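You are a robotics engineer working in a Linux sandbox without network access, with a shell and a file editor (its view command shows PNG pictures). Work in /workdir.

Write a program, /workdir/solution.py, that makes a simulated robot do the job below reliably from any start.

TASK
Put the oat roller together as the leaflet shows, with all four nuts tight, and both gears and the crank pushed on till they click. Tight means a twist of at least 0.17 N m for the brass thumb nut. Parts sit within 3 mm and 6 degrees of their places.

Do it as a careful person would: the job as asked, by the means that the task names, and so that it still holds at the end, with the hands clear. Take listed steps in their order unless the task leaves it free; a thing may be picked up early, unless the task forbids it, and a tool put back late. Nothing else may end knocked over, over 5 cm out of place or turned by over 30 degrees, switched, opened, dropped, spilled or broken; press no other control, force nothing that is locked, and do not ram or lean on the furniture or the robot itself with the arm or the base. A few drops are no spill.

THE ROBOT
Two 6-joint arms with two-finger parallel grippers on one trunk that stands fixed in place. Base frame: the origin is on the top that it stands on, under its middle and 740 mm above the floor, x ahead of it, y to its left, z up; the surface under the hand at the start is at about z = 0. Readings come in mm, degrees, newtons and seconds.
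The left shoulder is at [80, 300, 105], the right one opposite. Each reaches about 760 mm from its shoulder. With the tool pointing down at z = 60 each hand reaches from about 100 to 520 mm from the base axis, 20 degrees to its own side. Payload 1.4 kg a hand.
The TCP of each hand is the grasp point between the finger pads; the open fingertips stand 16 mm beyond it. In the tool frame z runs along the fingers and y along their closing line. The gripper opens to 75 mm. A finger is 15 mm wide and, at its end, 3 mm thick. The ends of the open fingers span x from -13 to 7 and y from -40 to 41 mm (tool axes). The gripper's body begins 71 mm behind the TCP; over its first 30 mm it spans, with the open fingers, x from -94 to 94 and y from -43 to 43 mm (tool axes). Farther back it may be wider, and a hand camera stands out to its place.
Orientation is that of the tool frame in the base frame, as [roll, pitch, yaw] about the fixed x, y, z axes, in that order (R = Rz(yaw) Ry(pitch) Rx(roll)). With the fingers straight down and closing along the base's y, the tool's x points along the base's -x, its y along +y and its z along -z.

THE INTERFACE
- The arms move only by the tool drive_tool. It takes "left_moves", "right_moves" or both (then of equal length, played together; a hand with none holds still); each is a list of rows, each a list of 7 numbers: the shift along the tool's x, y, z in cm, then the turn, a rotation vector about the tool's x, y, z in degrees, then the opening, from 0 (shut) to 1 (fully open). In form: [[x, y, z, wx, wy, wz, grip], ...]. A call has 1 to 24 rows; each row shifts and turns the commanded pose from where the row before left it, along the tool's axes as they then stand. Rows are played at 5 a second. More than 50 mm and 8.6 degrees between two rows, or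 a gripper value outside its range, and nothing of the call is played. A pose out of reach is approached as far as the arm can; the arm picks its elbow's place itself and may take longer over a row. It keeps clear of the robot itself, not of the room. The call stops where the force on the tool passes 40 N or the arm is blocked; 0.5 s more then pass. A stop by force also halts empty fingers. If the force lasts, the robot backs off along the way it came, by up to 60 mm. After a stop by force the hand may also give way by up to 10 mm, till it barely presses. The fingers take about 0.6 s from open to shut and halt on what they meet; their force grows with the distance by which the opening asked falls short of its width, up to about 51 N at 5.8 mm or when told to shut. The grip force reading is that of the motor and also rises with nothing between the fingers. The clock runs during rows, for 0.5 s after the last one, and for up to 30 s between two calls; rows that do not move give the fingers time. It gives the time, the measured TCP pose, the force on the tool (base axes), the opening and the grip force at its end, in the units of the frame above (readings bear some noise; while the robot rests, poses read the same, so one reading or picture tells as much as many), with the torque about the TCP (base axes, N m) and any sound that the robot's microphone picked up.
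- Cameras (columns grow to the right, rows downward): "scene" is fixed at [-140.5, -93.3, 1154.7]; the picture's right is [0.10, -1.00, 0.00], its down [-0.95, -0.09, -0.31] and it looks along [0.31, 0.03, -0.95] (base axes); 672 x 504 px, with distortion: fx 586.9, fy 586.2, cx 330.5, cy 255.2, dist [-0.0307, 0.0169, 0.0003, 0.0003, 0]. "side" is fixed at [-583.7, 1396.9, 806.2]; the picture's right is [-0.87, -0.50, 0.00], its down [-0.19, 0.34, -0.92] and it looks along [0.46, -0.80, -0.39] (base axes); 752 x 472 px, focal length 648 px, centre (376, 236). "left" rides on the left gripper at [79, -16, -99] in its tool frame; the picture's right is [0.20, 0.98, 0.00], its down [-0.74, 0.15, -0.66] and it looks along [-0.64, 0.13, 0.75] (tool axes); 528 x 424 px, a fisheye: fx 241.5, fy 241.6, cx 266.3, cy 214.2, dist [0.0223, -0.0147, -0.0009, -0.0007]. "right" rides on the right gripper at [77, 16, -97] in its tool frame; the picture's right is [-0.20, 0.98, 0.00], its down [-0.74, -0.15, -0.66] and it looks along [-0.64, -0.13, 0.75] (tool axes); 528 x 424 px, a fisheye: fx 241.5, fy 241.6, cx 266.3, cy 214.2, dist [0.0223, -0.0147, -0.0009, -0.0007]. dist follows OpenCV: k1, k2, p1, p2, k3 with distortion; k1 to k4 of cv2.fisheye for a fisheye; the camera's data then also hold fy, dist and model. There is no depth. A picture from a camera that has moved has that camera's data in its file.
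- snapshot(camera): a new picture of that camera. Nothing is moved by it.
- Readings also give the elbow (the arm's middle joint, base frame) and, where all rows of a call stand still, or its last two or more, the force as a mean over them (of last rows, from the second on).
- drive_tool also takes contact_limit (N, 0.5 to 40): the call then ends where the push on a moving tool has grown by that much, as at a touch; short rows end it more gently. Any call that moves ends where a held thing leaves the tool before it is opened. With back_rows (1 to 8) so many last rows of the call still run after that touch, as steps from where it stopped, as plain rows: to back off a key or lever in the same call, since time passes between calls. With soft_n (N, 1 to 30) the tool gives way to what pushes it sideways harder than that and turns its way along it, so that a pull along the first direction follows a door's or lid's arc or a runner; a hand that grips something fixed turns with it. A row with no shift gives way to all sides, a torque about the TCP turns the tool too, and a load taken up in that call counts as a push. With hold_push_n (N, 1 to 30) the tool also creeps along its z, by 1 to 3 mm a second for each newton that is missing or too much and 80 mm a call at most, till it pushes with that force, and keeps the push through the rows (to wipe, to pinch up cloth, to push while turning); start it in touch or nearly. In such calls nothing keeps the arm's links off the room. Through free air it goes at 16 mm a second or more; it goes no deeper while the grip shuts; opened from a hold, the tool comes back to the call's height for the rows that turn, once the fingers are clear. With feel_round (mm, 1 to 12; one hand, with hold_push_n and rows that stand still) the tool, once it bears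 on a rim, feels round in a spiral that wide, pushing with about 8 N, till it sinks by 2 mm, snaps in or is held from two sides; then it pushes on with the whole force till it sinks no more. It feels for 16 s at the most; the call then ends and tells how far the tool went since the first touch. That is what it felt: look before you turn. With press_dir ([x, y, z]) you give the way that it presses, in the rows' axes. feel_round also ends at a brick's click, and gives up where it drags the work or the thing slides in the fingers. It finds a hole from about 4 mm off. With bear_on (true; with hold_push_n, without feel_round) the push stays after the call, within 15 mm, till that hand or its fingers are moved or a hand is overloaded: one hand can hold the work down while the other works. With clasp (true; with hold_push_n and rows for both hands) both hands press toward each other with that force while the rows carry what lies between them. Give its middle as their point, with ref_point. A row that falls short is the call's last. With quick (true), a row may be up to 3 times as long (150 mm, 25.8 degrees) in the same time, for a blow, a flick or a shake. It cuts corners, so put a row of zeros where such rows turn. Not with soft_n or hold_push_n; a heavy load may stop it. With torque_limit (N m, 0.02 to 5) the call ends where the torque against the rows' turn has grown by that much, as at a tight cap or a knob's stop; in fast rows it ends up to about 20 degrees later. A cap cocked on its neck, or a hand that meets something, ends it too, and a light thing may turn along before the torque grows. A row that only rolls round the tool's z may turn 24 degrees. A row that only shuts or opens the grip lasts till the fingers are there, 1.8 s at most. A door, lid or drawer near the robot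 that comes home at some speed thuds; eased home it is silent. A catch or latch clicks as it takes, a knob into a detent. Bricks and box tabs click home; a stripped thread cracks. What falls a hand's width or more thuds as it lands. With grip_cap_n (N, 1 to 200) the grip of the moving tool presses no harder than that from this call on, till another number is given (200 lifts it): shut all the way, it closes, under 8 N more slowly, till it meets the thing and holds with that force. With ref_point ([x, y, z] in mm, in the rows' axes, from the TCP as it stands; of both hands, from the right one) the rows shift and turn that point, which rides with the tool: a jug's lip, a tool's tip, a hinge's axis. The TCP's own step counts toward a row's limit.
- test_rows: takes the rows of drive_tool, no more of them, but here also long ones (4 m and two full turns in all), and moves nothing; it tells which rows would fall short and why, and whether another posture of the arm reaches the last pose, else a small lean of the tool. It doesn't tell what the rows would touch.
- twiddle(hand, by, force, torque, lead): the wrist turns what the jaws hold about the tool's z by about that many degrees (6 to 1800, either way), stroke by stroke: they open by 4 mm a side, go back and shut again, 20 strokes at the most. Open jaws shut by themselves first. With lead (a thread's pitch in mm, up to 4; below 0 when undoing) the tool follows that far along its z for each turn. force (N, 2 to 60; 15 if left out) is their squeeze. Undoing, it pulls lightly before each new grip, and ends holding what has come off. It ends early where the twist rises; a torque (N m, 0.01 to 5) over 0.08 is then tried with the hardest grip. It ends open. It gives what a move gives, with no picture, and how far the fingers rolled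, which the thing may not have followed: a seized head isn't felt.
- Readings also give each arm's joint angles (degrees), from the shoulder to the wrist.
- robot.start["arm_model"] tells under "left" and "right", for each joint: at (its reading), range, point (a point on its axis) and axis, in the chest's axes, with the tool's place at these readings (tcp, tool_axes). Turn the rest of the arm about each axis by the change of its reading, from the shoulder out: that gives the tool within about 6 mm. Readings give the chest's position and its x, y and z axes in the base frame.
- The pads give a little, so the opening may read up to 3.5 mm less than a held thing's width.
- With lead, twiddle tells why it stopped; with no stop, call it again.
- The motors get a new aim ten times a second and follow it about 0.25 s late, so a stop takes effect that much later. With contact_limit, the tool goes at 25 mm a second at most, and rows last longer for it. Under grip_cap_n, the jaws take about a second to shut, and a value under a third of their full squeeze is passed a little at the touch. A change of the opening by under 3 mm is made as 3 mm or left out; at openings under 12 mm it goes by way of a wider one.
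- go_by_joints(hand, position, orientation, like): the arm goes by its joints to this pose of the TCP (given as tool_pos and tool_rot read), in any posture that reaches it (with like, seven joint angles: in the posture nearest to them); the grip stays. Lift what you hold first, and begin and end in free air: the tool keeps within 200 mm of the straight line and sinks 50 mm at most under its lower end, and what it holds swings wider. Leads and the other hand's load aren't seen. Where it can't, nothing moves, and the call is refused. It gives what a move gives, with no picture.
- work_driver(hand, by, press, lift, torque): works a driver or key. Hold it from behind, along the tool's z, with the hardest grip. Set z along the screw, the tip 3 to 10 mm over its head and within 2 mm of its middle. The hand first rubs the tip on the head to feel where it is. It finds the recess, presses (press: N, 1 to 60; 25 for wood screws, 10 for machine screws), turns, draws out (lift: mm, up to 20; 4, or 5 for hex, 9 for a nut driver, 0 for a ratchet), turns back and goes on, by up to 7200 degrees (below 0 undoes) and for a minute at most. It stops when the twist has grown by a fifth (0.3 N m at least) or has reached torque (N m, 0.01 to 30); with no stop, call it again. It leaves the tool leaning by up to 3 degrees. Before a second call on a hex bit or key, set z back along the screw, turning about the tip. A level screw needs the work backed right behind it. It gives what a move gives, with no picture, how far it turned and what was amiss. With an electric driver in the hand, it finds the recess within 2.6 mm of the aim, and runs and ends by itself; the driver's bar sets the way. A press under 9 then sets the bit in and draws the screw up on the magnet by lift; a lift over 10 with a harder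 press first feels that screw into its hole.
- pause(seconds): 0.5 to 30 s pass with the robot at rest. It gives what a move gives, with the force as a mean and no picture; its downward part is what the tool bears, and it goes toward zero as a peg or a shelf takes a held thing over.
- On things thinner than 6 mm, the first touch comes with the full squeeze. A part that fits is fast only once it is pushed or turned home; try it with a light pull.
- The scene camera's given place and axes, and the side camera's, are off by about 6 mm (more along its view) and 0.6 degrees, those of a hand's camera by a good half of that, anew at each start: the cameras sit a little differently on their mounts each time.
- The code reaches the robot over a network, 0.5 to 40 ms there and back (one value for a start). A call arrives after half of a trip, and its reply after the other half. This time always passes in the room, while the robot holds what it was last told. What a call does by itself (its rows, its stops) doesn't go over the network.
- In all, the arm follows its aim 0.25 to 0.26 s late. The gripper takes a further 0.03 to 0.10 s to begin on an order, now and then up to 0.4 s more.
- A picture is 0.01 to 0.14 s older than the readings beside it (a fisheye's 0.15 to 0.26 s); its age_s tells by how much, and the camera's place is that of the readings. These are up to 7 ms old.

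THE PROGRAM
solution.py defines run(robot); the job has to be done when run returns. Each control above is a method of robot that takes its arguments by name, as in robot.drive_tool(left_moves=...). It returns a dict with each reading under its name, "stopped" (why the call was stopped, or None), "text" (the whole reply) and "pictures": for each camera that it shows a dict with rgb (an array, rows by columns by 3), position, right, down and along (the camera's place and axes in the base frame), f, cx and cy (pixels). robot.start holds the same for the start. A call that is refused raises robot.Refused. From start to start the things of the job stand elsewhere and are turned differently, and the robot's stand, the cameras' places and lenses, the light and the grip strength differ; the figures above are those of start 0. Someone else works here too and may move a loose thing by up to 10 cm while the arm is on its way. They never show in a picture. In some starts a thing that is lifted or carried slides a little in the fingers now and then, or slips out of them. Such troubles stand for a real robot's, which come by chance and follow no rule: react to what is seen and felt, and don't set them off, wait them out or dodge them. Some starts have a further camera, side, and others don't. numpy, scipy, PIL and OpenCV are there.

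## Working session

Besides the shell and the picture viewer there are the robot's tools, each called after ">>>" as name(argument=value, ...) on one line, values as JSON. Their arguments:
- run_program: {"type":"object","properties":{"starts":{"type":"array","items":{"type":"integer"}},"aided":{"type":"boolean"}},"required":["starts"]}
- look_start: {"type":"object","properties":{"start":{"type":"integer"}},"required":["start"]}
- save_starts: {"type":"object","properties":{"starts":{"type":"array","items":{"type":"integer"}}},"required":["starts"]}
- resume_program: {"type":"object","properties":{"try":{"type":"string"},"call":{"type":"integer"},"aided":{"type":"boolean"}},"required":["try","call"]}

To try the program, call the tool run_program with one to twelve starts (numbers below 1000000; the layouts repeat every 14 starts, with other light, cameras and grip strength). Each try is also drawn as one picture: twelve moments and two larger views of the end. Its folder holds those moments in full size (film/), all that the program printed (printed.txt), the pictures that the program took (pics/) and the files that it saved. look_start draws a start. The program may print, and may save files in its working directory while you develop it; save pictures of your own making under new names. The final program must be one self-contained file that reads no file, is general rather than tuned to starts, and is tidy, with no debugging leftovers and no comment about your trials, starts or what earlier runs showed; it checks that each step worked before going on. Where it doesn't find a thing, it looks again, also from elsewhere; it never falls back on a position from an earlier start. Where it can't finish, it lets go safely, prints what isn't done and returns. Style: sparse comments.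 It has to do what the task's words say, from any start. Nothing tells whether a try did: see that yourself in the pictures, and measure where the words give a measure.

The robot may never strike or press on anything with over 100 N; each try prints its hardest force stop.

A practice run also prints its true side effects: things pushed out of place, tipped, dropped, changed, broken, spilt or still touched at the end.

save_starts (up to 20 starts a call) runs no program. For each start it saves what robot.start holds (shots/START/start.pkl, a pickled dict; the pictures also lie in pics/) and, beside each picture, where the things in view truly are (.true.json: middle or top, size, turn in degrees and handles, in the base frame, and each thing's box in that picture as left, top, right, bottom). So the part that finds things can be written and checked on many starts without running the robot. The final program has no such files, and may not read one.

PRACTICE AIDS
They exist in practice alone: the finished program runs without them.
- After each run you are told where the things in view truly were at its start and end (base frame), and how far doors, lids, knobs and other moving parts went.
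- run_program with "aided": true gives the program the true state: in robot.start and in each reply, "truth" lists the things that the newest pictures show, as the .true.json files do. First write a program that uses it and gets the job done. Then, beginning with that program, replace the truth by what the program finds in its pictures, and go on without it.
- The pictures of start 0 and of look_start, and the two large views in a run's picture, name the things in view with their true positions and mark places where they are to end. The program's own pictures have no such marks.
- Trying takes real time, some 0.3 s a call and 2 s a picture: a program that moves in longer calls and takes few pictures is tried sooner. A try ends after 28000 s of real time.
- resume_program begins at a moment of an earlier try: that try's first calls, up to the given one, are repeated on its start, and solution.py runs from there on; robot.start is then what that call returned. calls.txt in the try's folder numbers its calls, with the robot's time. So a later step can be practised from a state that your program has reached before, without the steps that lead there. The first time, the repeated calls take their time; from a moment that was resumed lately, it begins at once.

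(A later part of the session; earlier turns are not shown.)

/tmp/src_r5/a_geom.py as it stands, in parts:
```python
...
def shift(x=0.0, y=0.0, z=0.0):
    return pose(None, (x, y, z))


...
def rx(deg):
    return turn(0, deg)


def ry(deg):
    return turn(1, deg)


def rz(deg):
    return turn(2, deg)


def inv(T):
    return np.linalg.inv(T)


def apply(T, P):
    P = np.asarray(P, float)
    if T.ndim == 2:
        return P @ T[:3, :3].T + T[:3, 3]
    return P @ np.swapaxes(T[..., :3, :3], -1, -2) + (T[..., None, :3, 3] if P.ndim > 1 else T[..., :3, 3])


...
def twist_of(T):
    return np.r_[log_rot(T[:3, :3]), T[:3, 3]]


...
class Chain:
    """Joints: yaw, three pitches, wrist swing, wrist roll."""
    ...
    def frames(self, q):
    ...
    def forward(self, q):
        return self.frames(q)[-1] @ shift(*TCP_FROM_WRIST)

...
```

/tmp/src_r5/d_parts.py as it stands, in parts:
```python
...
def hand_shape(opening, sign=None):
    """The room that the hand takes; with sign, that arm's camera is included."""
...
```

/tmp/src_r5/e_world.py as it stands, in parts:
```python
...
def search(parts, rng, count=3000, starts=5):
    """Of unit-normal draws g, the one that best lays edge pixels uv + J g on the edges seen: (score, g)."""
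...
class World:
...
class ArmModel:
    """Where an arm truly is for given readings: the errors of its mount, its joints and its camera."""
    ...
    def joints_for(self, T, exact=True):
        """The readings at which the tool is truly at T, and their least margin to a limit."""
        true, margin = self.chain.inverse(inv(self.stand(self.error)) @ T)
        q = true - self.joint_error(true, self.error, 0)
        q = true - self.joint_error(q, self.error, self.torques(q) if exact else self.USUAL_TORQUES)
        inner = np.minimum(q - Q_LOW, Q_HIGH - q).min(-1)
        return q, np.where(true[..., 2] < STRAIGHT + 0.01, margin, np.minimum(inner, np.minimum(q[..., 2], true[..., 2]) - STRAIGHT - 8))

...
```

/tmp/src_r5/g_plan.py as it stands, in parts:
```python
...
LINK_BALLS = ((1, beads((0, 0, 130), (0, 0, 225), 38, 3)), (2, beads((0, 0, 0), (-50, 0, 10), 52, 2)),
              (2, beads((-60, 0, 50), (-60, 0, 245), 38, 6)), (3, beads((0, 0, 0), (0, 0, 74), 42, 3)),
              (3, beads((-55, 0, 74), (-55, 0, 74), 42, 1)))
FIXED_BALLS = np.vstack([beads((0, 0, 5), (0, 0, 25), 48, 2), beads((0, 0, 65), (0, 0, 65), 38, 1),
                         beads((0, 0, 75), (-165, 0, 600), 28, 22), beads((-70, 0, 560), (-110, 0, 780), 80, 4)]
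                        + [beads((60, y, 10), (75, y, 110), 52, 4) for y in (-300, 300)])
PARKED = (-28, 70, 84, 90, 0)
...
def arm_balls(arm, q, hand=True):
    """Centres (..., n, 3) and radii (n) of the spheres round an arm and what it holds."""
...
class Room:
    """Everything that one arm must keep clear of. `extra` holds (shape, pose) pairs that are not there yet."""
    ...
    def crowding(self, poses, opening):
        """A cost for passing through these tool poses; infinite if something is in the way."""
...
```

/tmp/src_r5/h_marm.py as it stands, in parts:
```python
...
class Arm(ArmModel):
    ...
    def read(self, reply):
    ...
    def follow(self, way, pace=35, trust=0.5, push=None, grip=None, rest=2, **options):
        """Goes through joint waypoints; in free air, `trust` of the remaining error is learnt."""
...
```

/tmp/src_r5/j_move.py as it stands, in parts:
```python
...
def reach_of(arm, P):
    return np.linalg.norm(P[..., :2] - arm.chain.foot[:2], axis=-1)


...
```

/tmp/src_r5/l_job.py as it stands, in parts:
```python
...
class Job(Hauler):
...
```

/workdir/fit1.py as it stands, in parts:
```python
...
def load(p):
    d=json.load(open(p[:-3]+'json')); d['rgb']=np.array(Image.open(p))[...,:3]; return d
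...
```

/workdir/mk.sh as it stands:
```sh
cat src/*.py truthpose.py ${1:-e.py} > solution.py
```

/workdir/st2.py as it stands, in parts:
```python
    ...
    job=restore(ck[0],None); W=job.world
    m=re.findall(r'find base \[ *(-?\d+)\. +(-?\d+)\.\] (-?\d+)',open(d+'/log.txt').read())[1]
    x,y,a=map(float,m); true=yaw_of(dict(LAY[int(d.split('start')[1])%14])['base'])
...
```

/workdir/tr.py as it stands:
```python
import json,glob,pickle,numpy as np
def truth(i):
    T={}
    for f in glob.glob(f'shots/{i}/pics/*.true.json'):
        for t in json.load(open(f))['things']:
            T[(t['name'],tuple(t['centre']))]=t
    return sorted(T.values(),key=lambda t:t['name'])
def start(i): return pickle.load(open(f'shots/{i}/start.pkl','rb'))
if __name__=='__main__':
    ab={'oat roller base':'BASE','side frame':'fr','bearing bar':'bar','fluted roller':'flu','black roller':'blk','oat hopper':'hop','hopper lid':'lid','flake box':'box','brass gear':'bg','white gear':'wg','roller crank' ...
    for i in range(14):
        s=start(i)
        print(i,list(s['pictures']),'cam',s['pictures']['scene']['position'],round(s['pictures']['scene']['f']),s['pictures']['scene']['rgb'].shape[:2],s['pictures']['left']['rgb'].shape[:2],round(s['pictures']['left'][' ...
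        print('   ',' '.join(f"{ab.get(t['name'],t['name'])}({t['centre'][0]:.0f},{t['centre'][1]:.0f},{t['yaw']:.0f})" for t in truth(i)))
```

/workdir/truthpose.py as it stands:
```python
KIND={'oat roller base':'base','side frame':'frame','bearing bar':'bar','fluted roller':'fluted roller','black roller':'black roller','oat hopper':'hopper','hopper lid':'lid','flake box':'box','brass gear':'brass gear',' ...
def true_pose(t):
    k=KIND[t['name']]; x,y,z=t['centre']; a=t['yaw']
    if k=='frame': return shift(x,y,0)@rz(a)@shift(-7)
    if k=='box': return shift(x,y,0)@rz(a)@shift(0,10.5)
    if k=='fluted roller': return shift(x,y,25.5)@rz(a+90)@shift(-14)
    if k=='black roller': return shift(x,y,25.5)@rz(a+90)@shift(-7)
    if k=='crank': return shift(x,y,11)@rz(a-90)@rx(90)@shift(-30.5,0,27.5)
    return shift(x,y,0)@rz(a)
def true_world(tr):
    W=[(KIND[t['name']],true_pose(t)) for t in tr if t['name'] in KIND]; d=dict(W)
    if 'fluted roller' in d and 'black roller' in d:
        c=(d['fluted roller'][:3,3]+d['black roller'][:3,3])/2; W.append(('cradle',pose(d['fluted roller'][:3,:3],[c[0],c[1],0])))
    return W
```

View /tmp/m.png

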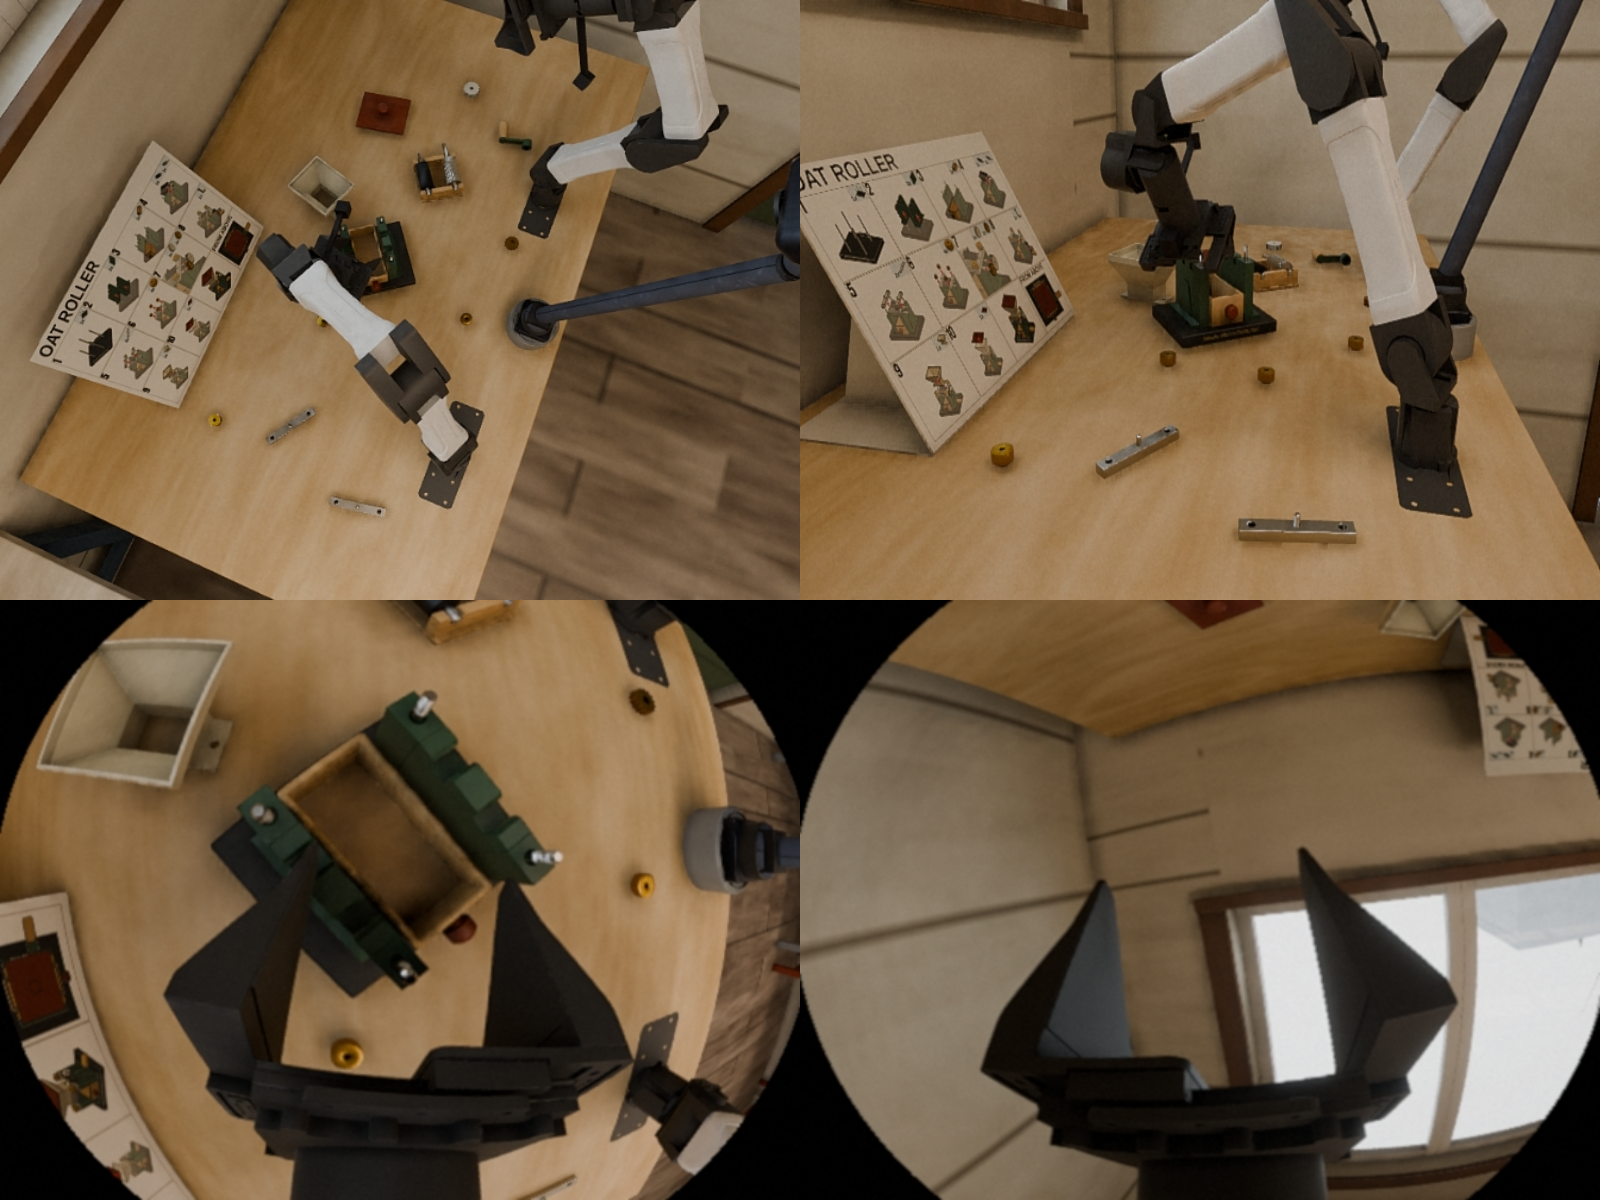

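```bash
cd /workdir; cat > e_body.py <<'EOF'


def run(robot):
    job = Job(robot)
    rng = np.random.default_rng(1)
    out = []
    for arm in job.arms:
        arm.follow([np.r_[arm.q[0], PARKED[:4], arm.q[5]], np.r_[-45, PARKED]], 42)
    for arm in job.arms[:1]:
        room = Room(arm, alone=True)
        sg = np.sign(arm.chain.foot[1])
        while len(out) < 900:
            p = np.array([rng.uniform(-90, 300), sg * rng.uniform(-180, 560), rng.uniform(5, 110)])
            if min(reach_of(arm, p) - 270, np.hypot(*p[:2]) - 200) > 0: continue
            G = shift(*p) @ rz(rng.uniform(0, 360)) @ rx(180) @ ry(rng.uniform(-65, 30)) @ rx(rng.normal() * 8)
            q, m = arm.joints_for(G)
            if m < 3 or room.crowding(G[None], 40) == np.inf: continue
            Q = np.linspace(arm.q, q, 9)
            T = arm.chain.forward(Q); T[0] = arm.aim
            rows = []
            for A, B in zip(T, T[1:]):
                s = twist_of(inv(A) @ B)
                rows.append([*map(float, s[3:] / 10), *map(float, np.degrees(s[:3])), 0.5])
            try: r = robot.test_rows(**{arm.side + '_moves': rows})['text']
            except robot.Refused as e: r = 'REFUSED ' + str(e)
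            out.append((q, r))
            if len(out) < 25: print(np.round(q), r[:300])
    pickle.dump(out, open('body.pkl', 'wb'))
EOF
sh mk.sh e_body.py; grep -n "class Chain" -A75 src/a_geom.py
```

```text
186:class Chain:
187-    """Joints: yaw, three pitches, wrist swing, wrist roll."""
188-
189-    def __init__(self, side):
190-        self.sign = -1.0 if side == 'left' else 1.0
191-        self.foot = np.array([60.0, -300.0 * self.sign, 104.8])
192-
193-    def frames(self, q):
194-        q = np.moveaxis(np.asarray(q, float), -1, 0)
195-        F = [shift(*self.foot) @ rz(self.sign * q[0])]
196-        F.append(F[-1] @ shift(20) @ ry(q[1]))
197-        F.append(F[-1] @ shift(z=UPPER) @ ry(q[2]))
198-        F.append(F[-1] @ shift(-FORE[0], 0, FORE[1]) @ ry(q[3]))
199-        F.append(F[-1] @ shift(z=WRIST) @ rx(self.sign * (q[4] - 90)))
200-        F.append(F[-1] @ rz(self.sign * q[5]))
201-        return F
202-
203-    def forward(self, q):
204-        return self.frames(q)[-1] @ shift(*TCP_FROM_WRIST)
205-
206-    def axes(self, F):
207-        return [s * f[..., :3, k] for f, k, s in zip(F, (2, 1, 1, 1, 0, 2), (self.sign, 1, 1, 1, self.sign, self.sign))]
208-
209-    def effort(self, q, point, force):
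210-        """Joint torques (N m) that put a force (base axes) on a point given in the tool frame."""
211-        F = self.frames(q)
212-        p = apply(F[-1], TCP_FROM_WRIST + point)
213-        return np.stack([np.sum(a * np.cross(p - f[..., :3, 3], force), -1) for f, a in zip(F, self.axes(F))], -1) / 1000
214-
215-    def inverse(self, T):
216-        """Joint angles for one pose or a stack of poses, and the least margin to a limit (degrees)."""
217-        R = T[..., :3, :3]
218-        w = T[..., :3, 3] - R @ TCP_FROM_WRIST - self.foot
219-        yaw = np.arctan2(w[..., 1], w[..., 0])
220-        c, s = np.cos(yaw)[..., None], np.sin(yaw)[..., None]
221-        out, across, up = c * R[..., 0, :] + s * R[..., 1, :], c * R[..., 1, :] - s * R[..., 0, :], R[..., 2, :]
222-        pitch = np.arctan2(out[..., 2], up[..., 2]) % (2 * np.pi)
223-        swing = -np.arcsin(np.clip(across[..., 2], -1, 1))
224-        roll = np.arctan2(across[..., 0], across[..., 1])
225-        r = np.hypot(w[..., 0], w[..., 1]) - 20 - WRIST * np.sin(pitch)
226-        z = w[..., 2] - WRIST * np.cos(pitch)
227-        fore, kink = np.hypot(*FORE), np.arctan2(*FORE)
228-        cos_elbow = (r * r + z * z - UPPER ** 2 - fore ** 2) / (2 * UPPER * fore)
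229-        elbow = np.arccos(np.clip(cos_elbow, -1, 1))
230-        shoulder = np.arctan2(r, z) - np.arctan2(fore * np.sin(elbow), UPPER + fore * np.cos(elbow))
231-        q = np.degrees(np.stack([self.sign * yaw, shoulder, elbow + kink, pitch - shoulder - elbow - kink,
232-                                 np.pi / 2 + self.sign * swing, self.sign * roll], -1))
233-        margin = np.minimum(q - Q_LOW, Q_HIGH - q).min(-1)
234-        stretch = np.where(cos_elbow < 1, np.degrees(elbow) - 8, -8 - 100 * (cos_elbow - 1))
235-        return q, np.minimum(margin, stretch)
```

>>> run_program(starts=[0], aided=true)

```text
start 0: the program ran to its end; ended at 30 s after 902 calls; force stops 0; side effects: none; picture: runs/030_start0/film.png
truly, at the start (base frame, mm): oat roller base middle [205.0, -101.0, 62.0], turned 3.0 degrees; side frame middle [300.0, 202.0, 41.0], turned -70.0 degrees; bearing bar middle [394.0, 218.0, 11.0], turned -4.0 degrees; side frame middle [124.0, 23.0, 41.0], turned 73.0 degrees; bearing bar middle [230.0, 408.0, 11.0], turned -134.0 degrees; fluted roller middle [275.0, -310.0, 26.0], turned -169.0 degrees; black roller middle [333.0, -292.0, 26.0], turned -169.0 degrees; oat hopper middle [429.0, -135.0, 38.0], turned 166.0 degrees; hopper lid middle [290.0, -485.0, 17.0], turned -42.0 degrees; flake box middle [473.0, 33.0, 20.0], turned -166.0 degrees; brass gear middle [190.0, -245.0, 6.0], turned 75.0 degrees; white gear middle [477.0, -321.0, 6.0], turned 146.0 degrees; roller crank middle [127.0, -444.0, 11.0], turned 2.0 degrees; brass thumb nut middle [343.0, 98.0, 8.0], turned 111.0 degrees; brass thumb nut middle [253.0, 102.0, 8.0], turned 91.0 degrees; brass thumb nut middle [256.0, 324.0, 8.0], turned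 29.0 degrees
truly, at the end (base frame, mm): oat roller base middle [205.0, -101.0, 62.0], turned 3.0 degrees; side frame middle [300.0, 202.0, 41.0], turned -70.0 degrees; bearing bar middle [394.0, 218.0, 11.0], turned -4.0 degrees; side frame middle [124.0, 23.0, 41.0], turned 73.0 degrees; bearing bar middle [230.0, 408.0, 11.0], turned -134.0 degrees; fluted roller middle [275.0, -310.0, 26.0], turned -169.0 degrees; black roller middle [333.0, -292.0, 26.0], turned -169.0 degrees; oat hopper middle [429.0, -135.0, 38.0], turned 166.0 degrees; hopper lid middle [290.0, -485.0, 17.0], turned -42.0 degrees; flake box middle [473.0, 33.0, 20.0], turned -166.0 degrees; brass gear middle [190.0, -245.0, 6.0], turned 75.0 degrees; white gear middle [477.0, -321.0, 6.0], turned 146.0 degrees; roller crank middle [127.0, -444.0, 11.0], turned 2.0 degrees; brass thumb nut middle [343.0, 98.0, 8.0], turned 111.0 degrees; brass thumb nut middle [253.0, 102.0, 8.0], turned 91.0 degrees; brass thumb nut middle [256.0, 324.0, 8.0], turned 29.0 degrees
[-62.  -5. 135.  52. 125.  99.] every row is in reach
[  61.   -6.  126.   62.   98. -109.] every row is in reach
[-84. -32. 144.  65.  97. -80.] left hand would fall short: row 8 (row 8: the arm would meet the robot's body; short by 5.0 mm and 1.0 degrees; no clear posture reaches the last pose from here; it does with the tool turned by [-15.0, -1.0, 2.0] degrees about the base axes)
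[ 17. -32. 139.  68. 101. -95.] every row is in reach
[-125.  -27.  131.   56.   96.   10.] every row is in reach
[152. -38. 142.  69.  52. -84.] every row is in reach
[-30.  12. 108.  82.  96.   4.] every row is in reach
[ 78.   7. 127.  -3.  71. -16.] every row is in reach
[-86. -11. 127.  48.  90. -16.] every row is in reach
[-104.    1.  129.   57.   85.   71.] every row is in reach
[ 23. -29. 135.  62. 118.  67.] every row is in reach
[ 43. -31. 142.  55.  71.  85.] every row is in reach
[ 51. -25. 147.  15.  44. -29.] every row is in reach
[161.  -4. 135.  72. 101. -31.] left hand would fall short: row 6, 7, 8 (row 6: the arm would meet the robot's body; short by 20.0 mm and 7.0 degrees; another posture of the arm reaches the last pose)
[-108.  -23.  147.   54.   76.   81.] every row is in reach
[-129.    1.  133.   71.   72.   73.] every row is in reach
[-136.  -10.  122.   68.   97.   14.] every row is in reach
[ 14. -13. 144.  65.  67.  40.] left hand would fall short: row 8 (row 8: the arm would meet the robot's body; short by 8.0 mm and 2.0 degrees; no clear posture reaches the last pose from here)
[ 76.  26.  94.  65. 107.  75.] every row is in reach
[70. 28. 86. 63. 93. 48.] every row is in reach
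[ 75.   5. 121.  37. 114.  83.] every row is in reach
[  9.  16. 103.  83. 103. -39.] every row is in reach
[ 74.   4. 122.  35. 115.  81.] every row is in reach
[ 99.  33.  79.  60.  80. -31.] left hand would fall short: row 8 (row 8: the arm would meet the other arm; short by 51.0 mm and 9.0 degrees; another posture of the arm reaches the last pose)
```

```bash
cd /workdir; export OMP_NUM_THREADS=1 OPENBLAS_NUM_THREADS=1; cat dev.py; cat > body.py <<'EOF'
exec(open('dev.py').read())
import re
D=pickle.load(open('runs/030_start0/body.pkl','rb'))
ch=Chain('left')
Q=[];y=[]
for q,r in D:
    m=re.search(r'row ([\d, ]+) \(row (\d)',r)
    if 'every row' in r: Q.append(q); y.append(0)
    elif m and 'meet the robot' in r and '8' in m.group(1) and ('no clear' in r or m.group(2)=='8'): Q.append(q); y.append(1)
Q=np.array(Q); y=np.array(y); print(len(y),y.sum())
T=ch.forward(Q); F=ch.frames(Q)
hb=hand_shape(40,ch.sign).balls
pickle.dump((Q,y),open('/tmp/body.pkl','wb'))
for q,t,f4 in list(zip(Q[y==1],T[y==1],F[4][y==1]))[:70]:
    print(np.round(q).astype(int), 'tcp',np.round(t[:3,3]).astype(int),'cam',np.round(apply(t,(79,-16,-100))).astype(int),'back',np.round(apply(t,(-94,0,-80))).astype(int),'wrist',np.round(f4[:3,3]).astype(int))
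EOF
python3 body.py
```

```text
import glob,pickle,time,json,sys
for f in sorted(glob.glob('/workdir/src/*.py')): exec(compile(open(f).read(),f,'exec'))
from tr import *
np.set_printoptions(suppress=True,linewidth=200,precision=2,legacy='1.25')
exec(open('/workdir/truthpose.py').read())
def T_of(o,s): return pose(Rotation.from_euler('xyz',o[s+'_tool_rot'],degrees=True).as_matrix(),o[s+'_tool_pos'])
def tile(ims,n):
    ims=list(ims)
    while len(ims)%n: ims.append(ims[0]*0)
    return np.vstack([np.hstack(ims[i:i+n]) for i in range(0,len(ims),n)])
def gam(im,g=0.7): return (255*(im/255.)**g).astype(np.uint8)
867 77
[-84 -32 144  65  97 -80] tcp [ 11 442  58] cam [-54 414 165] back [114 443 127] wrist [ 75 434 218]
[ 14 -13 144  65  67  40] tcp [127 189  50] cam [107 174 176] back [229 253  78] wrist [220 259 177]
[ 43 -12 136  79 101  18] tcp [122 266  72] cam [ 63 244 184] back [216 198 113] wrist [188 183 207]
[-97 -25 152  75 139 111] tcp [-48 364  41] cam [ 66 424  37] back [-46 377 164] wrist [ 46 413 176]
[144 -44 149  70 134  91] tcp [ 22 170  66] cam [-64 264  84] back [ 38 166 188] wrist [-17 245 215]
[ 144  -35  138   82   78 -113] tcp [-31 230  77] cam [  6 135 156] back [-48 300 176] wrist [-33 233 249]
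[-112  -30  140   72  101  -34] tcp [-28 365  74] cam [-12 297 181] back [  4 465 139] wrist [  9 427 230]
[ 62 -22 154  53  65  62] tcp [ 16 157  26] cam [-15 157 150] back [134 165  60] wrist [124 178 158]
[-123  -35  161   55  122  -63] tcp [-85 300  33] cam [-59 260 152] back [-13 398  54] wrist [  6 385 151]
[  82  -11  136   72   69 -101] tcp [ 59 160  35] cam [172 157  96] back [  5 136 144] wrist [ 85 119 201]
[ 53 -29 148  63 107 -94] tcp [208 251  47] cam [244 284 166] back [115 187  97] wrist [139 194 194]
[123 -40 141  74  88 112] tcp [-56 208  84] cam [-127  214  191] back [ 43 195 157] wrist [  2 209 247]
[-53 -21 144  63 102 -42] tcp [ 76 424  42] cam [ 24 389 155] back [184 438 101] wrist [154 424 195]
[110 -24 142  39  63 -32] tcp [-66 120  54] cam [ 35 189  95] back [-86  87 172] wrist [ -5 126 215]
[ 65 -35 158  19  94   5] tcp [161 103  23] cam [ 82 200  52] back [175  83 144] wrist [126 161 181]
[ 81 -26 145  61  88  54] tcp [ 36 174  35] cam [-37 197 138] back [123 131 112] wrist [ 82 154 200]
[ 95 -18 142  66 100 -43] tcp [110 195  45] cam [138 241 161] back [ 25 123  99] wrist [ 45 140 195]
[-96  -8 137  56  88 -12] tcp [ 42 450  23] cam [ 45 377 129] back [ 48 549  96] wrist [ 39 506 186]
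[-54 -36 137  82 104 101] tcp [128 391  84] cam [227 362 161] back [ 65 423 185] wrist [128 392 256]
[157 -13 143  65  75  31] tcp [-51 324  40] cam [-33 360 163] back [-111  225   83] wrist [-94 234 180]
[124  -9 139  61 114 -30] tcp [ 59 144  48] cam [ 78 200 162] back [-54 113  87] wrist [-49 141 182]
[130 -30 143  71 114 -84] tcp [ 67 140  87] cam [ 99 134 211] back [-31 207 121] wrist [-25 200 220]
[-51 -34 137  81  90 112] tcp [169 371  87] cam [254 369 183] back [ 83 403 170] wrist [135 394 254]
[ 88  52  53  82  51 -92] tcp [   3 -155   36] cam [ 127 -141   65] back [ -19 -167  157] wrist [  74 -170  192]
[-111  -26  153   43   72  104] tcp [ 81 505  29] cam [112 531 151] back [-12 437  73] wrist [  8 439 170]
[116 -35 137  53  85  -1] tcp [-32 144  91] cam [ 13 249 151] back [-49  94 203] wrist [ -6 163 260]
[137  -9 139  73  99 -37] tcp [ 39 208  53] cam [ 70 213 177] back [-78 191  87] wrist [-67 180 185]
[ 74 -35 139  73  82 -65] tcp [108 197  73] cam [169 268 161] back [ 47 142 165] wrist [ 95 180 244]
[ 57 -33 132  85  99  88] tcp [105 198 102] cam [ 36 131 188] back [178 233 196] wrist [127 196 273]
[121   0 139  67  79   6] tcp [-12 249  30] cam [ -5 272 157] back [-51 135  58] wrist [-39 135 157]
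[ 69 -23 142  67  79 -79] tcp [117 186  38] cam [195 239 125] back [ 56 133 131] wrist [116 157 207]
[-90 -29 139  69 104  60] tcp [ 58 428  65] cam [156 400 143] back [ -2 472 164] wrist [ 60 444 237]
[104 -21 142  58  94  28] tcp [ 18 174  34] cam [-22 251 129] back [ 36  86 118] wrist [ 19 138 202]
[ -91  -34  152   61  114 -110] tcp [-48 436  54] cam [-81 444 178] back [ 66 405  91] wrist [ 57 420 189]
[-105  -29  146   70   85 -100] tcp [  1 402  34] cam [-87 388 127] back [ 85 420 122] wrist [ 26 424 203]
[123 -24 131  49 112  42] tcp [-37  89  96] cam [-79 202 140] back [-28  52 213] wrist [-47 137 261]
[135 -35 146  66 110  63] tcp [ -6 206  44] cam [-65 299 110] back [  5 144 150] wrist [-28 212 214]
[ 96 -39 153  59  93  92] tcp [ 12 168  27] cam [-72 171 124] back [102 173 111] wrist [ 49 188 194]
[-80  -2 130  78  98 -24] tcp [ 37 403  70] cam [ 28 380 196] back [103 503  98] wrist [ 94 504 197]
[ 76  26  97  62  74 101] tcp [ 66 -73  38] cam [  33 -123  152] back [170 -33  92] wrist [151 -55 187]
[ 68 -33 136  76  78  21] tcp [ 46 198  96] cam [  1 255 202] back [124 136 168] wrist [108 180 255]
[-66 -22 141  62  86  29] tcp [139 394  44] cam [157 323 150] back [126 492 117] wrist [126 448 207]
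[ 87  38  72  55  73 -46] tcp [  65 -164   42] cam [134 -75 104] back [  27 -205  152] wrist [  84 -151  212]
[-123   -9  141   63   92  -26] tcp [-16 370  25] cam [ -3 319 142] back [-35 479  79] wrist [-40 451 175]
[-104  -37  146   68   83  -86] tcp [  8 417  50] cam [-73 370 138] back [ 89 436 142] wrist [ 32 414 220]
[ 49 -25 142  76  63  50] tcp [ 33 171  90] cam [ 13 166 217] back [153 187 113] wrist [151 197 212]
[-126  -33  144   71   97   81] tcp [ 14 404  52] cam [ 84 463 142] back [-64 369 142] wrist [-14 400 222]
[151  -5 136  77  93 -36] tcp [  9 232  59] cam [ 36 216 184] back [-111  234   90] wrist [-105  210  187]
[ 98 -16 138  76  80  49] tcp [-12 223  67] cam [-64 233 184] back [ 60 133 112] wrist [ 38 139 208]
[-79 -42 154  60 100 108] tcp [100 437  25] cam [189 447 116] back [ 19 409 113] wrist [ 80 401 192]
[ 93 -34 141  44  66 -16] tcp [ -5 103  86] cam [ 47 214 125] back [  2  65 204] wrist [ 53 140 244]
[112 -38 141  74 104 -96] tcp [ 90 152  92] cam [143 143 208] back [ -7 206 146] wrist [ 16 194 242]
[105 -21 131  84  83 -49] tcp [ 49 210  94] cam [118 233 200] back [-31 147 165] wrist [ 18 147 251]
[-137  -28  147   64   99   95] tcp [-21 399  25] cam [ 22 486 109] back [-74 340 119] wrist [-37 392 196]
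[ 79 -18 150  60 112 -90] tcp [184 203  32] cam [220 201 156] back [ 70 174  69] wrist [ 87 157 166]
[105 -39 151  56  36 -81] tcp [-82 189  73] cam [ 46 184  63] back [-68 198 195] wrist [ 30 183 203]
[ 138  -28  140   77   94 -102] tcp [  7 178  68] cam [ 44 113 172] back [-52 257 143] wrist [-40 210 230]
[ 89 -22 142  72  72  87] tcp [-31 181  67] cam [-76 145 182] back [ 83 168 112] wrist [ 62 151 208]
[-142  -34  155   57   66   87] tcp [ 32 458  42] cam [ 48 488 166] back [-44 367  78] wrist [-31 372 177]
[-132  -27  142   68   71   57] tcp [ 48 445  74] cam [ 93 453 194] back [-62 416 123] wrist [-38 407 219]
[112 -15 147  60  69  72] tcp [-75 229  34] cam [-117  227  156] back [ 16 154  70] wrist [  2 154 169]
[ 93  34  80  60  79 -93] tcp [  44 -142   31] cam [ 143 -129  112] back [ -31 -123  127] wrist [  34 -123  201]
[-105  -36  149   64   92  -88] tcp [-22 409  41] cam [-87 365 142] back [ 72 433 116] wrist [ 30 414 204]
[-130  -37  152   49   92  -34] tcp [-54 388  27] cam [-11 294 103] back [-45 464 124] wrist [-23 399 196]
[104 -34 144  59  86  21] tcp [  4 183  53] cam [-11 275 141] back [ 25 104 145] wrist [ 28 167 222]
[-77 -48 158  23  49 -29] tcp [195 480  83] cam [ 92 405  66] back [175 473 204] wrist [ 88 425 206]
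[ 98 -48 159  17  84  -8] tcp [16 66 71] cam [ 40 192  68] back [ 12  74 194] wrist [ 42 168 207]
[-87  -8 137  64  88  21] tcp [ 89 418  36] cam [125 371 149] back [ 59 523  94] wrist [ 72 495 188]
[-60 -46 153  46  36 -55] tcp [234 374  86] cam [107 380  71] back [215 382 208] wrist [117 400 210]
[-81 -31 154  58 107 -51] tcp [ -8 399  25] cam [-36 345 137] back [ 94 444  78] wrist [ 78 418 172]
```

```bash
cd /workdir; export OMP_NUM_THREADS=1 OPENBLAS_NUM_THREADS=1; cat >> body.py <<'EOF'
print()
W=World(); arm=ArmModel(W,'left'); arm.grip=40
C,r=arm_balls(arm,Q)
print(C.shape, np.round(r))
fb=FIXED_BALLS
def gaps(A,ra,B,rb): return np.linalg.norm(A[:,:,None]-B[:,None] if B.ndim==3 else A[:,:,None]-B,axis=-1)-ra[:,None]-rb
nl=sum(len(b) for _,b in LINK_BALLS)
feats={'hand-own':gaps(C[:,nl:],r[nl:],fb[-4:,:3],fb[-4:,3]),'hand-upper':gaps(C[:,nl:],r[nl:],C[:,:3],r[:3]),'wrist-own':gaps(C[:,11:nl],r[11:nl],fb[-4:,:3],fb[-4:,3]),
 'wrist-upper':gaps(C[:,11:nl],r[11:nl],C[:,:3],r[:3]),'trunk':gaps(C,r,fb[:-8,:3],fb[:-8,3]),'other':gaps(C,r,fb[-8:-4,:3],fb[-8:-4,3])}
M={k:v.min((1,2)) for k,v in feats.items()}
for i in np.flatnonzero(y):
    print(i,np.round(Q[i]).astype(int),{k:int(v[i]) for k,v in M.items()}, np.unravel_index(feats['hand-own'][i].argmin(),feats['hand-own'][i].shape)) if M['hand-own'][i]>18 else None
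for k,v in M.items():
    print(k,[(lo,int(((v>=lo)&(v<lo+6)&(y==1)).sum()),int(((v>=lo)&(v<lo+6)).sum())) for lo in range(0,60,6)])
EOF
python3 body.py | tail -n +72
```

```text
(867, 149, 3) [38. 38. 38. 52. 52. 38. 38. 38. 38. 38. 38. 42. 42. 42. 42. 12. 14. 13. 14. 12. 15. 14. 15. 12. 14. 16. 16. 12. 12. 12. 10.  9. 17.  8. 15. 16. 14. 13. 12. 18. 13. 13. 12. 10.  9. 18. 16. 15. 15.
 15. 12. 15. 15. 17. 13. 11. 10. 18.  9. 17. 14. 13. 15. 12. 15. 13. 11. 10. 18.  6. 17. 14. 15. 16. 16. 16. 16. 15. 14. 15. 18.  8. 13. 16. 14. 18. 14. 13. 12. 19. 13. 16. 15. 14. 13. 18.  0. 13.
 16. 14. 15. 15. 15. 16.  8.  0. 13. 17. 18. 14. 15. 14.  9. 10. 10.  8. 17. 18. 16. 16. 16. 14. 15. 14.  9. 15. 16.  8.  0. 13. 11. 14. 13. 16. 17. 14. 17. 16. 14. 12. 16. 15.  7. 13. 15.  9. 10.
 11.  4.]
2 [-84 -32 144  65  97 -80] {'hand-own': 26, 'hand-upper': 101, 'wrist-own': 78, 'wrist-upper': 102, 'trunk': 139, 'other': 426} (37, 3)
50 [ 144  -35  138   82   78 -113] {'hand-own': 21, 'hand-upper': 62, 'wrist-own': 94, 'wrist-upper': 92, 'trunk': 81, 'other': 363} (37, 3)
88 [ 62 -22 154  53  65  62] {'hand-own': 19, 'hand-upper': 91, 'wrist-own': 45, 'wrist-upper': 92, 'trunk': 72, 'other': 344} (86, 2)
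96 [  82  -11  136   72   69 -101] {'hand-own': 44, 'hand-upper': 96, 'wrist-own': 108, 'wrist-upper': 109, 'trunk': 54, 'other': 281} (60, 3)
128 [110 -24 142  39  63 -32] {'hand-own': 36, 'hand-upper': 124, 'wrist-own': 124, 'wrist-upper': 119, 'trunk': 12, 'other': 312} (128, 3)
150 [ 65 -35 158  19  94   5] {'hand-own': 18, 'hand-upper': 121, 'wrist-own': 65, 'wrist-upper': 84, 'trunk': 95, 'other': 298} (131, 1)
160 [ 81 -26 145  61  88  54] {'hand-own': 20, 'hand-upper': 101, 'wrist-own': 77, 'wrist-upper': 104, 'trunk': 78, 'other': 315} (111, 3)
216 [157 -13 143  65  75  31] {'hand-own': 27, 'hand-upper': 63, 'wrist-own': 100, 'wrist-upper': 104, 'trunk': 161, 'other': 456} (112, 2)
219 [124  -9 139  61 114 -30] {'hand-own': 30, 'hand-upper': 54, 'wrist-own': 119, 'wrist-upper': 119, 'trunk': 33, 'other': 321} (123, 3)
241 [130 -30 143  71 114 -84] {'hand-own': 23, 'hand-upper': 91, 'wrist-own': 85, 'wrist-upper': 96, 'trunk': 81, 'other': 354} (11, 3)
317 [ 88  52  53  82  51 -92] {'hand-own': 348, 'hand-upper': 196, 'wrist-own': 383, 'wrist-upper': 198, 'trunk': 62, 'other': 12} (60, 3)
330 [-111  -26  153   43   72  104] {'hand-own': 49, 'hand-upper': 108, 'wrist-own': 71, 'wrist-upper': 94, 'trunk': 189, 'other': 455} (33, 2)
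376 [ 69 -23 142  67  79 -79] {'hand-own': 18, 'hand-upper': 101, 'wrist-own': 83, 'wrist-upper': 104, 'trunk': 85, 'other': 326} (88, 3)
398 [-90 -29 139  69 104  60] {'hand-own': 27, 'hand-upper': 90, 'wrist-own': 98, 'wrist-upper': 108, 'trunk': 154, 'other': 436} (111, 3)
403 [104 -21 142  58  94  28] {'hand-own': 25, 'hand-upper': 79, 'wrist-own': 100, 'wrist-upper': 113, 'trunk': 25, 'other': 307} (126, 3)
437 [123 -24 131  49 112  42] {'hand-own': 102, 'hand-upper': 143, 'wrist-own': 159, 'wrist-upper': 143, 'trunk': 5, 'other': 309} (126, 3)
480 [-80  -2 130  78  98 -24] {'hand-own': 26, 'hand-upper': 17, 'wrist-own': 128, 'wrist-upper': 114, 'trunk': 256, 'other': 537} (96, 2)
485 [ 76  26  97  62  74 101] {'hand-own': 237, 'hand-upper': 193, 'wrist-own': 277, 'wrist-upper': 179, 'trunk': 16, 'other': 104} (34, 3)
506 [ 87  38  72  55  73 -46] {'hand-own': 299, 'hand-upper': 210, 'wrist-own': 368, 'wrist-upper': 194, 'trunk': 80, 'other': 7} (128, 3)
550 [ 98 -16 138  76  80  49] {'hand-own': 21, 'hand-upper': 69, 'wrist-own': 98, 'wrist-upper': 100, 'trunk': 38, 'other': 304} (112, 3)
606 [-137  -28  147   64   99   95] {'hand-own': 25, 'hand-upper': 94, 'wrist-own': 74, 'wrist-upper': 96, 'trunk': 228, 'other': 474} (86, 2)
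613 [105 -39 151  56  36 -81] {'hand-own': 36, 'hand-upper': 99, 'wrist-own': 62, 'wrist-upper': 97, 'trunk': 73, 'other': 353} (123, 1)
614 [ 138  -28  140   77   94 -102] {'hand-own': 22, 'hand-upper': 76, 'wrist-own': 95, 'wrist-upper': 96, 'trunk': 76, 'other': 335} (11, 3)
634 [ 89 -22 142  72  72  87] {'hand-own': 18, 'hand-upper': 91, 'wrist-own': 85, 'wrist-upper': 98, 'trunk': 67, 'other': 312} (34, 3)
696 [-132  -27  142   68   71   57] {'hand-own': 31, 'hand-upper': 89, 'wrist-own': 95, 'wrist-upper': 103, 'trunk': 221, 'other': 472} (111, 3)
702 [112 -15 147  60  69  72] {'hand-own': 34, 'hand-upper': 99, 'wrist-own': 79, 'wrist-upper': 101, 'trunk': 33, 'other': 322} (58, 2)
707 [ 93  34  80  60  79 -93] {'hand-own': 319, 'hand-upper': 205, 'wrist-own': 340, 'wrist-upper': 190, 'trunk': 36, 'other': 54} (60, 3)
740 [-77 -48 158  23  49 -29] {'hand-own': 25, 'hand-upper': 114, 'wrist-own': 61, 'wrist-upper': 84, 'trunk': 70, 'other': 358} (128, 2)
768 [ 98 -48 159  17  84  -8] {'hand-own': 28, 'hand-upper': 122, 'wrist-own': 65, 'wrist-upper': 82, 'trunk': 11, 'other': 283} (128, 2)
819 [103 -29 142  67  91  46] {'hand-own': 18, 'hand-upper': 87, 'wrist-own': 89, 'wrist-upper': 104, 'trunk': 53, 'other': 334} (111, 3)
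821 [-137  -41  146   67  120   90] {'hand-own': 24, 'hand-upper': 94, 'wrist-own': 72, 'wrist-upper': 95, 'trunk': 224, 'other': 438} (111, 3)
823 [ 69 -52 158  33 116  28] {'hand-own': 18, 'hand-upper': 104, 'wrist-own': 48, 'wrist-upper': 83, 'trunk': 125, 'other': 349} (125, 2)
838 [ 90  -5 127  60  93   9] {'hand-own': 43, 'hand-upper': 65, 'wrist-own': 161, 'wrist-upper': 145, 'trunk': 3, 'other': 235} (132, 3)
862 [-79 -20 138  76 122 103] {'hand-own': 31, 'hand-upper': 87, 'wrist-own': 96, 'wrist-upper': 101, 'trunk': 185, 'other': 482} (111, 3)
hand-own [(0, 13, 27), (6, 16, 33), (12, 14, 39), (18, 11, 31), (24, 9, 45), (30, 4, 36), (36, 2, 27), (42, 2, 31), (48, 1, 50), (54, 0, 35)]
hand-upper [(0, 0, 0), (6, 1, 5), (12, 1, 4), (18, 0, 1), (24, 2, 12), (30, 2, 9), (36, 3, 14), (42, 1, 8), (48, 1, 14), (54, 3, 15)]
wrist-own [(0, 0, 0), (6, 0, 1), (12, 0, 0), (18, 1, 1), (24, 0, 3), (30, 1, 3), (36, 2, 5), (42, 1, 4), (48, 5, 10), (54, 2, 8)]
wrist-upper [(0, 0, 0), (6, 0, 0), (12, 0, 0), (18, 0, 0), (24, 0, 0), (30, 0, 0), (36, 0, 0), (42, 0, 0), (48, 0, 0), (54, 0, 0)]
trunk [(0, 3, 12), (6, 1, 14), (12, 2, 17), (18, 0, 11), (24, 2, 25), (30, 3, 15), (36, 4, 19), (42, 1, 17), (48, 2, 19), (54, 1, 22)]
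other [(0, 0, 0), (6, 1, 1), (12, 1, 1), (18, 0, 0), (24, 0, 2), (30, 0, 2), (36, 0, 2), (42, 0, 2), (48, 0, 2), (54, 1, 6)]
```

```bash
cd /workdir; for f in runs/0{1,2}*/log.txt; do case $f in *027_*) continue;; esac; grep -H -B14 "TROUBLE.*slipped" $f | grep -E "closed|CARRY|in hand|bite|slide|slipped|left the tool" | sed -E 's/runs\///; s/\/log.txt//' | cut -c1-125 | tail -5; done 2>/dev/null | tail -90; cat runs/028*/log.txt | grep settle | python3 -c "
import sys,re,numpy as np
e=np.array([np.linalg.norm([float(x) for x in re.search(r'\[(.*)\]',l).group(1).split()]) for l in sys.stdin]); print(len(e),np.round(np.sort(e)[-25:],1))"
```

```text
022_start47-111 1104 closed 18.7 for 18.8 rel [ 0.1 -0.1 -0.1  0.1  0.5 -0.7]
022_start47-113 1111 in hand [-0.3 -0.3  0.2  0.7 -0.2 -0.6] 0.7530638571395962 F [-0.24  0.27 -1.78] [-0.04 -0.03 -0.04]
022_start47-113 1111 CARRY box 0.3 tool z [ 0.01  0.   -1.  ]
022_start47-114 1120    ! ['stopped in row 14 (left hand): the held thing left the tool; the commanded pose is now the measur
022_start47:114 1120 TROUBLE Trouble('the box slipped out of the fingers') 
025_start69-239 729 closed 30.1 for 31 rel [ 0.1  0.   0.2 -0.   0.1 -1. ]
025_start69-241 734 in hand [ 0.   0.   0.1 -0.  -0.  -1.1] 0.8231998841853782 F [-0.42  1.38 -5.14] [-0.03  0.   -0.01]
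025_start69-241 734 CARRY fluted roller 0.3 tool z [ 0.52 -0.03 -0.85]
025_start69-242 738    ! ['heard: thud', 'stopped in row 7 (left hand): the held thing left the tool; the commanded pose is n
025_start69:242 738 TROUBLE Trouble('the fluted roller slipped out of the fingers') 
026_start58-636 1974 closed 34.0 for 35 rel [0.  0.1 0.  0.4 0.2 0.5]
026_start58-638 1977 in hand [-0.1  1.9 -0.1  0.5 -0.1  1.4] 0.49369550655316086 F [ 0.31 -0.2  -1.29] [-0.02 -0.02  0.  ]
026_start58-638 1977 CARRY white gear 1.8 tool z [ 0.16 -0.97 -0.2 ]
026_start58-640 1988    ! ['heard: thud', 'stopped in row 14 (left hand): the held thing left the tool; the commanded pose is
026_start58:640 1988 TROUBLE Trouble('the white gear slipped out of the fingers') 
028_start115-216 855    ! ['stopped in row 5 (right hand): the held thing left the tool; the commanded pose is now the measur
028_start115:216 855 TROUBLE Trouble('the frame slipped out of the fingers') 
028_start115-371 1289 closed 59.7 for 60 rel [ 0.1  0.  -0.1 -0.2  0.  -0.3]
028_start115-372 1291    ! ['stopped in row 6 (right hand): the held thing left the tool; the commanded pose is now the measu
028_start115:372 1291 TROUBLE Trouble('the fluted roller slipped out of the fingers') 
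028_start116-528 2300 closed 22.0 for 23.5 rel [ 0.   0.   0.3 -0.   0.   0. ]
028_start116-530 2304 in hand [ 0.1  0.1 -0.1  0.1 -0.1  0.1] 0.7409875694570535 F [ 0.58  0.6  -1.66] [-0.02 -0.04 -0.01]
028_start116-530 2304 CARRY nut 0.5 tool z [ 0.32 -0.38 -0.87]
028_start116-531 2312    ! ['heard: thud', 'stopped in row 12 (left hand): the held thing left the tool; the commanded pose i
028_start116:531 2312 TROUBLE Trouble('the nut slipped out of the fingers') 
374 [ 1.3  1.4  1.4  1.4  1.4  1.4  1.5  1.5  1.6  1.6  1.7  1.7  1.8  1.9
  1.9  2.   2.   2.1  2.7 12.5 18.1 20.8 32.8 35.7 40.3]
```

```bash
cd /workdir; grep -n "class Thing" -A48 src/e_world.py; grep -n "    def put(" -A22 src/e_world.py; grep -n "def try_starts" -A50 src/e_world.py
```

```text
9:class Thing:
10-    """A rigid thing; rel is its pose on its parent (a hand, another thing, or the table if None)."""
11-
12-    def __init__(self, world, kind):
13-        self.kind, self.shape = kind, shape_of(kind)
14-        self.at = world.add(np.ones(6))
15-        self.rel, self.parent = np.eye(4), None
16-        self.lost, self.dropped, self.match, self.shown, self.sure = True, False, None, 1.0, 1.0
17-        self.stood, self.seat, self.turned, self.clicked, self.done = None, None, 0.0, False, False
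18-
19-    @property
20-    def pose(self):
21-        return self.rel if self.parent is None else self.parent.pose @ self.rel
22-
23-    @property
24-    def middle(self):
25-        return apply(self.pose, self.shape.middle)
26-
27-    @property
28-    def outline(self):
29-        return apply(self.pose, self.shape.hull)
30-
31-    @property
32-    def on_table(self):
33-        return self.outline[:, 2].min() < 6
34-
35-    @property
36-    def turn_shows(self):
37-        return self.kind not in ROUND or abs(self.pose[2, 2]) < 0.9
38-
39-    def jacobian(self, size):
40-        J = np.zeros((6, size)) if self.parent is None else adjoint(inv(self.rel)) @ self.parent.jacobian(size)
41-        J[:, self.at] += np.eye(6)
42-        return J
43-
44-    def save(self):
45-        return self.rel
46-
47-    def correct(self, saved, dx):
48-        self.rel = nudge(saved, dx[self.at])
49-
50-
51-class Track:
52-    """The edges of one shape that a picture should show."""
53-
54-    def __init__(self, view, shape, Z, blockers, thing=None):
55-        self.view, self.thing, self.shape = view, thing, shape
56-        eye = inv(Z)[:3, 3]
57-        P = self.shape.edges(eye)
175:    def put(self, thing, rel, parent, sd, axes=None):
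176-        """Sets a thing's pose anew; sd is along the axes of the pose `axes` (given in the thing's frame)."""
177-        thing.rel, thing.parent, thing.lost = rel, parent, False
178-        self.P[thing.at, :] = self.P[:, thing.at] = 0
179-        self.loosen(thing, sd, axes)
180-
181-    def loosen(self, thing, sd, axes=None):
182-        A = np.eye(6) if axes is None else adjoint(axes)
183-        self.P[thing.at, thing.at] += A @ np.diag(np.square(sd)) @ A.T
184-
185-    def hand_over(self, thing, parent):
186-        """Lets a thing ride on another parent from now on."""
187-        J, T = thing.jacobian(len(self.P)), thing.pose
188-        thing.parent, thing.rel = parent, T if parent is None else inv(parent.pose) @ T
189-        if parent is not None:
190-            J = J - adjoint(inv(thing.rel)) @ parent.jacobian(len(self.P))
191-        self.P[thing.at, :] = J @ self.P
192-        self.P[:, thing.at] = self.P @ J.T
193-
194-    def tie(self, thing, eye):
195-        """Takes in that a thing on the table was placed from one picture, and so shares that camera's error."""
196-        A, ray = np.zeros((6, 6)), apply(inv(eye.camera), thing.middle)
197-        for k, error in enumerate(np.eye(6) * 1e-4):
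322:    def try_starts(self, eye, view, thing, guesses, sd, axes=None):
323-        """Fits a thing to a picture from each of some poses on its parent, and keeps the best; the first is favoured."""
324-        trials = []
325-        for rel in guesses:
326-            saved, P = self.keep(), self.P.copy()
327-            self.put(thing, rel, thing.parent, sd, axes)
328-            self.observe(eye, view, [thing])
329-            trials.append(((thing.match or 0) + 0.03 * (not trials), thing.match, self.keep(), self.P))
330-            self.P = P
331-            self.correct(saved, np.zeros(len(P)))
332-        _, thing.match, saved, self.P = max(trials, key=lambda trial: trial[0])
333-        self.correct(saved, np.zeros(len(self.P)))
334-        log('starts', np.round([t[0] for t in trials], 2))  #D
335-
336-    def widen(self, eye, view, thing, spreads, axes, enough=0.62):
337-        """Where a thing showed poorly, seeks it farther and farther off in the same picture."""
338-        for sd in spreads:
339-            match, middle, saved, P = thing.match, thing.middle, self.keep(), self.P.copy()
340-            if match is None or match > min(enough, 0.47 if thing.kind in GEARS else 1):
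341-                break
342-            self.loosen(thing, sd, axes)
343-            self.observe(eye, view, [thing])
344-            jump = np.linalg.norm(thing.middle - middle) * (thing.parent is eye)
345-            if (thing.match or 0) < max(match + 0.06 + min(0.01 * jump, 0.14), 0.47):
346-                thing.match, self.P = match, P
347-                self.correct(saved, np.zeros(len(P)))
348-
349-
350-class FixedEye:
351-    sight, q = 3000.0, None
352-
353-    def __init__(self, world, pic):
354-        self.camera, self.settled = camera_pose(pic), False
355-        self.at = world.add(spread(0.6, (5, 5, 12)))
356-        world.eyes.append(self)
357-
358-    def camera_at(self, q):
359-        return self.camera
360-
361-    def camera_jacobian(self, size):
362-        J = np.zeros((6, size))
363-        J[:, self.at] = np.eye(6)
364-        return J
365-
366-    def save(self):
367-        return self.camera
368-
369-    def correct(self, saved, dx):
370-        self.camera = nudge(saved, dx[self.at])
371-
372-
```

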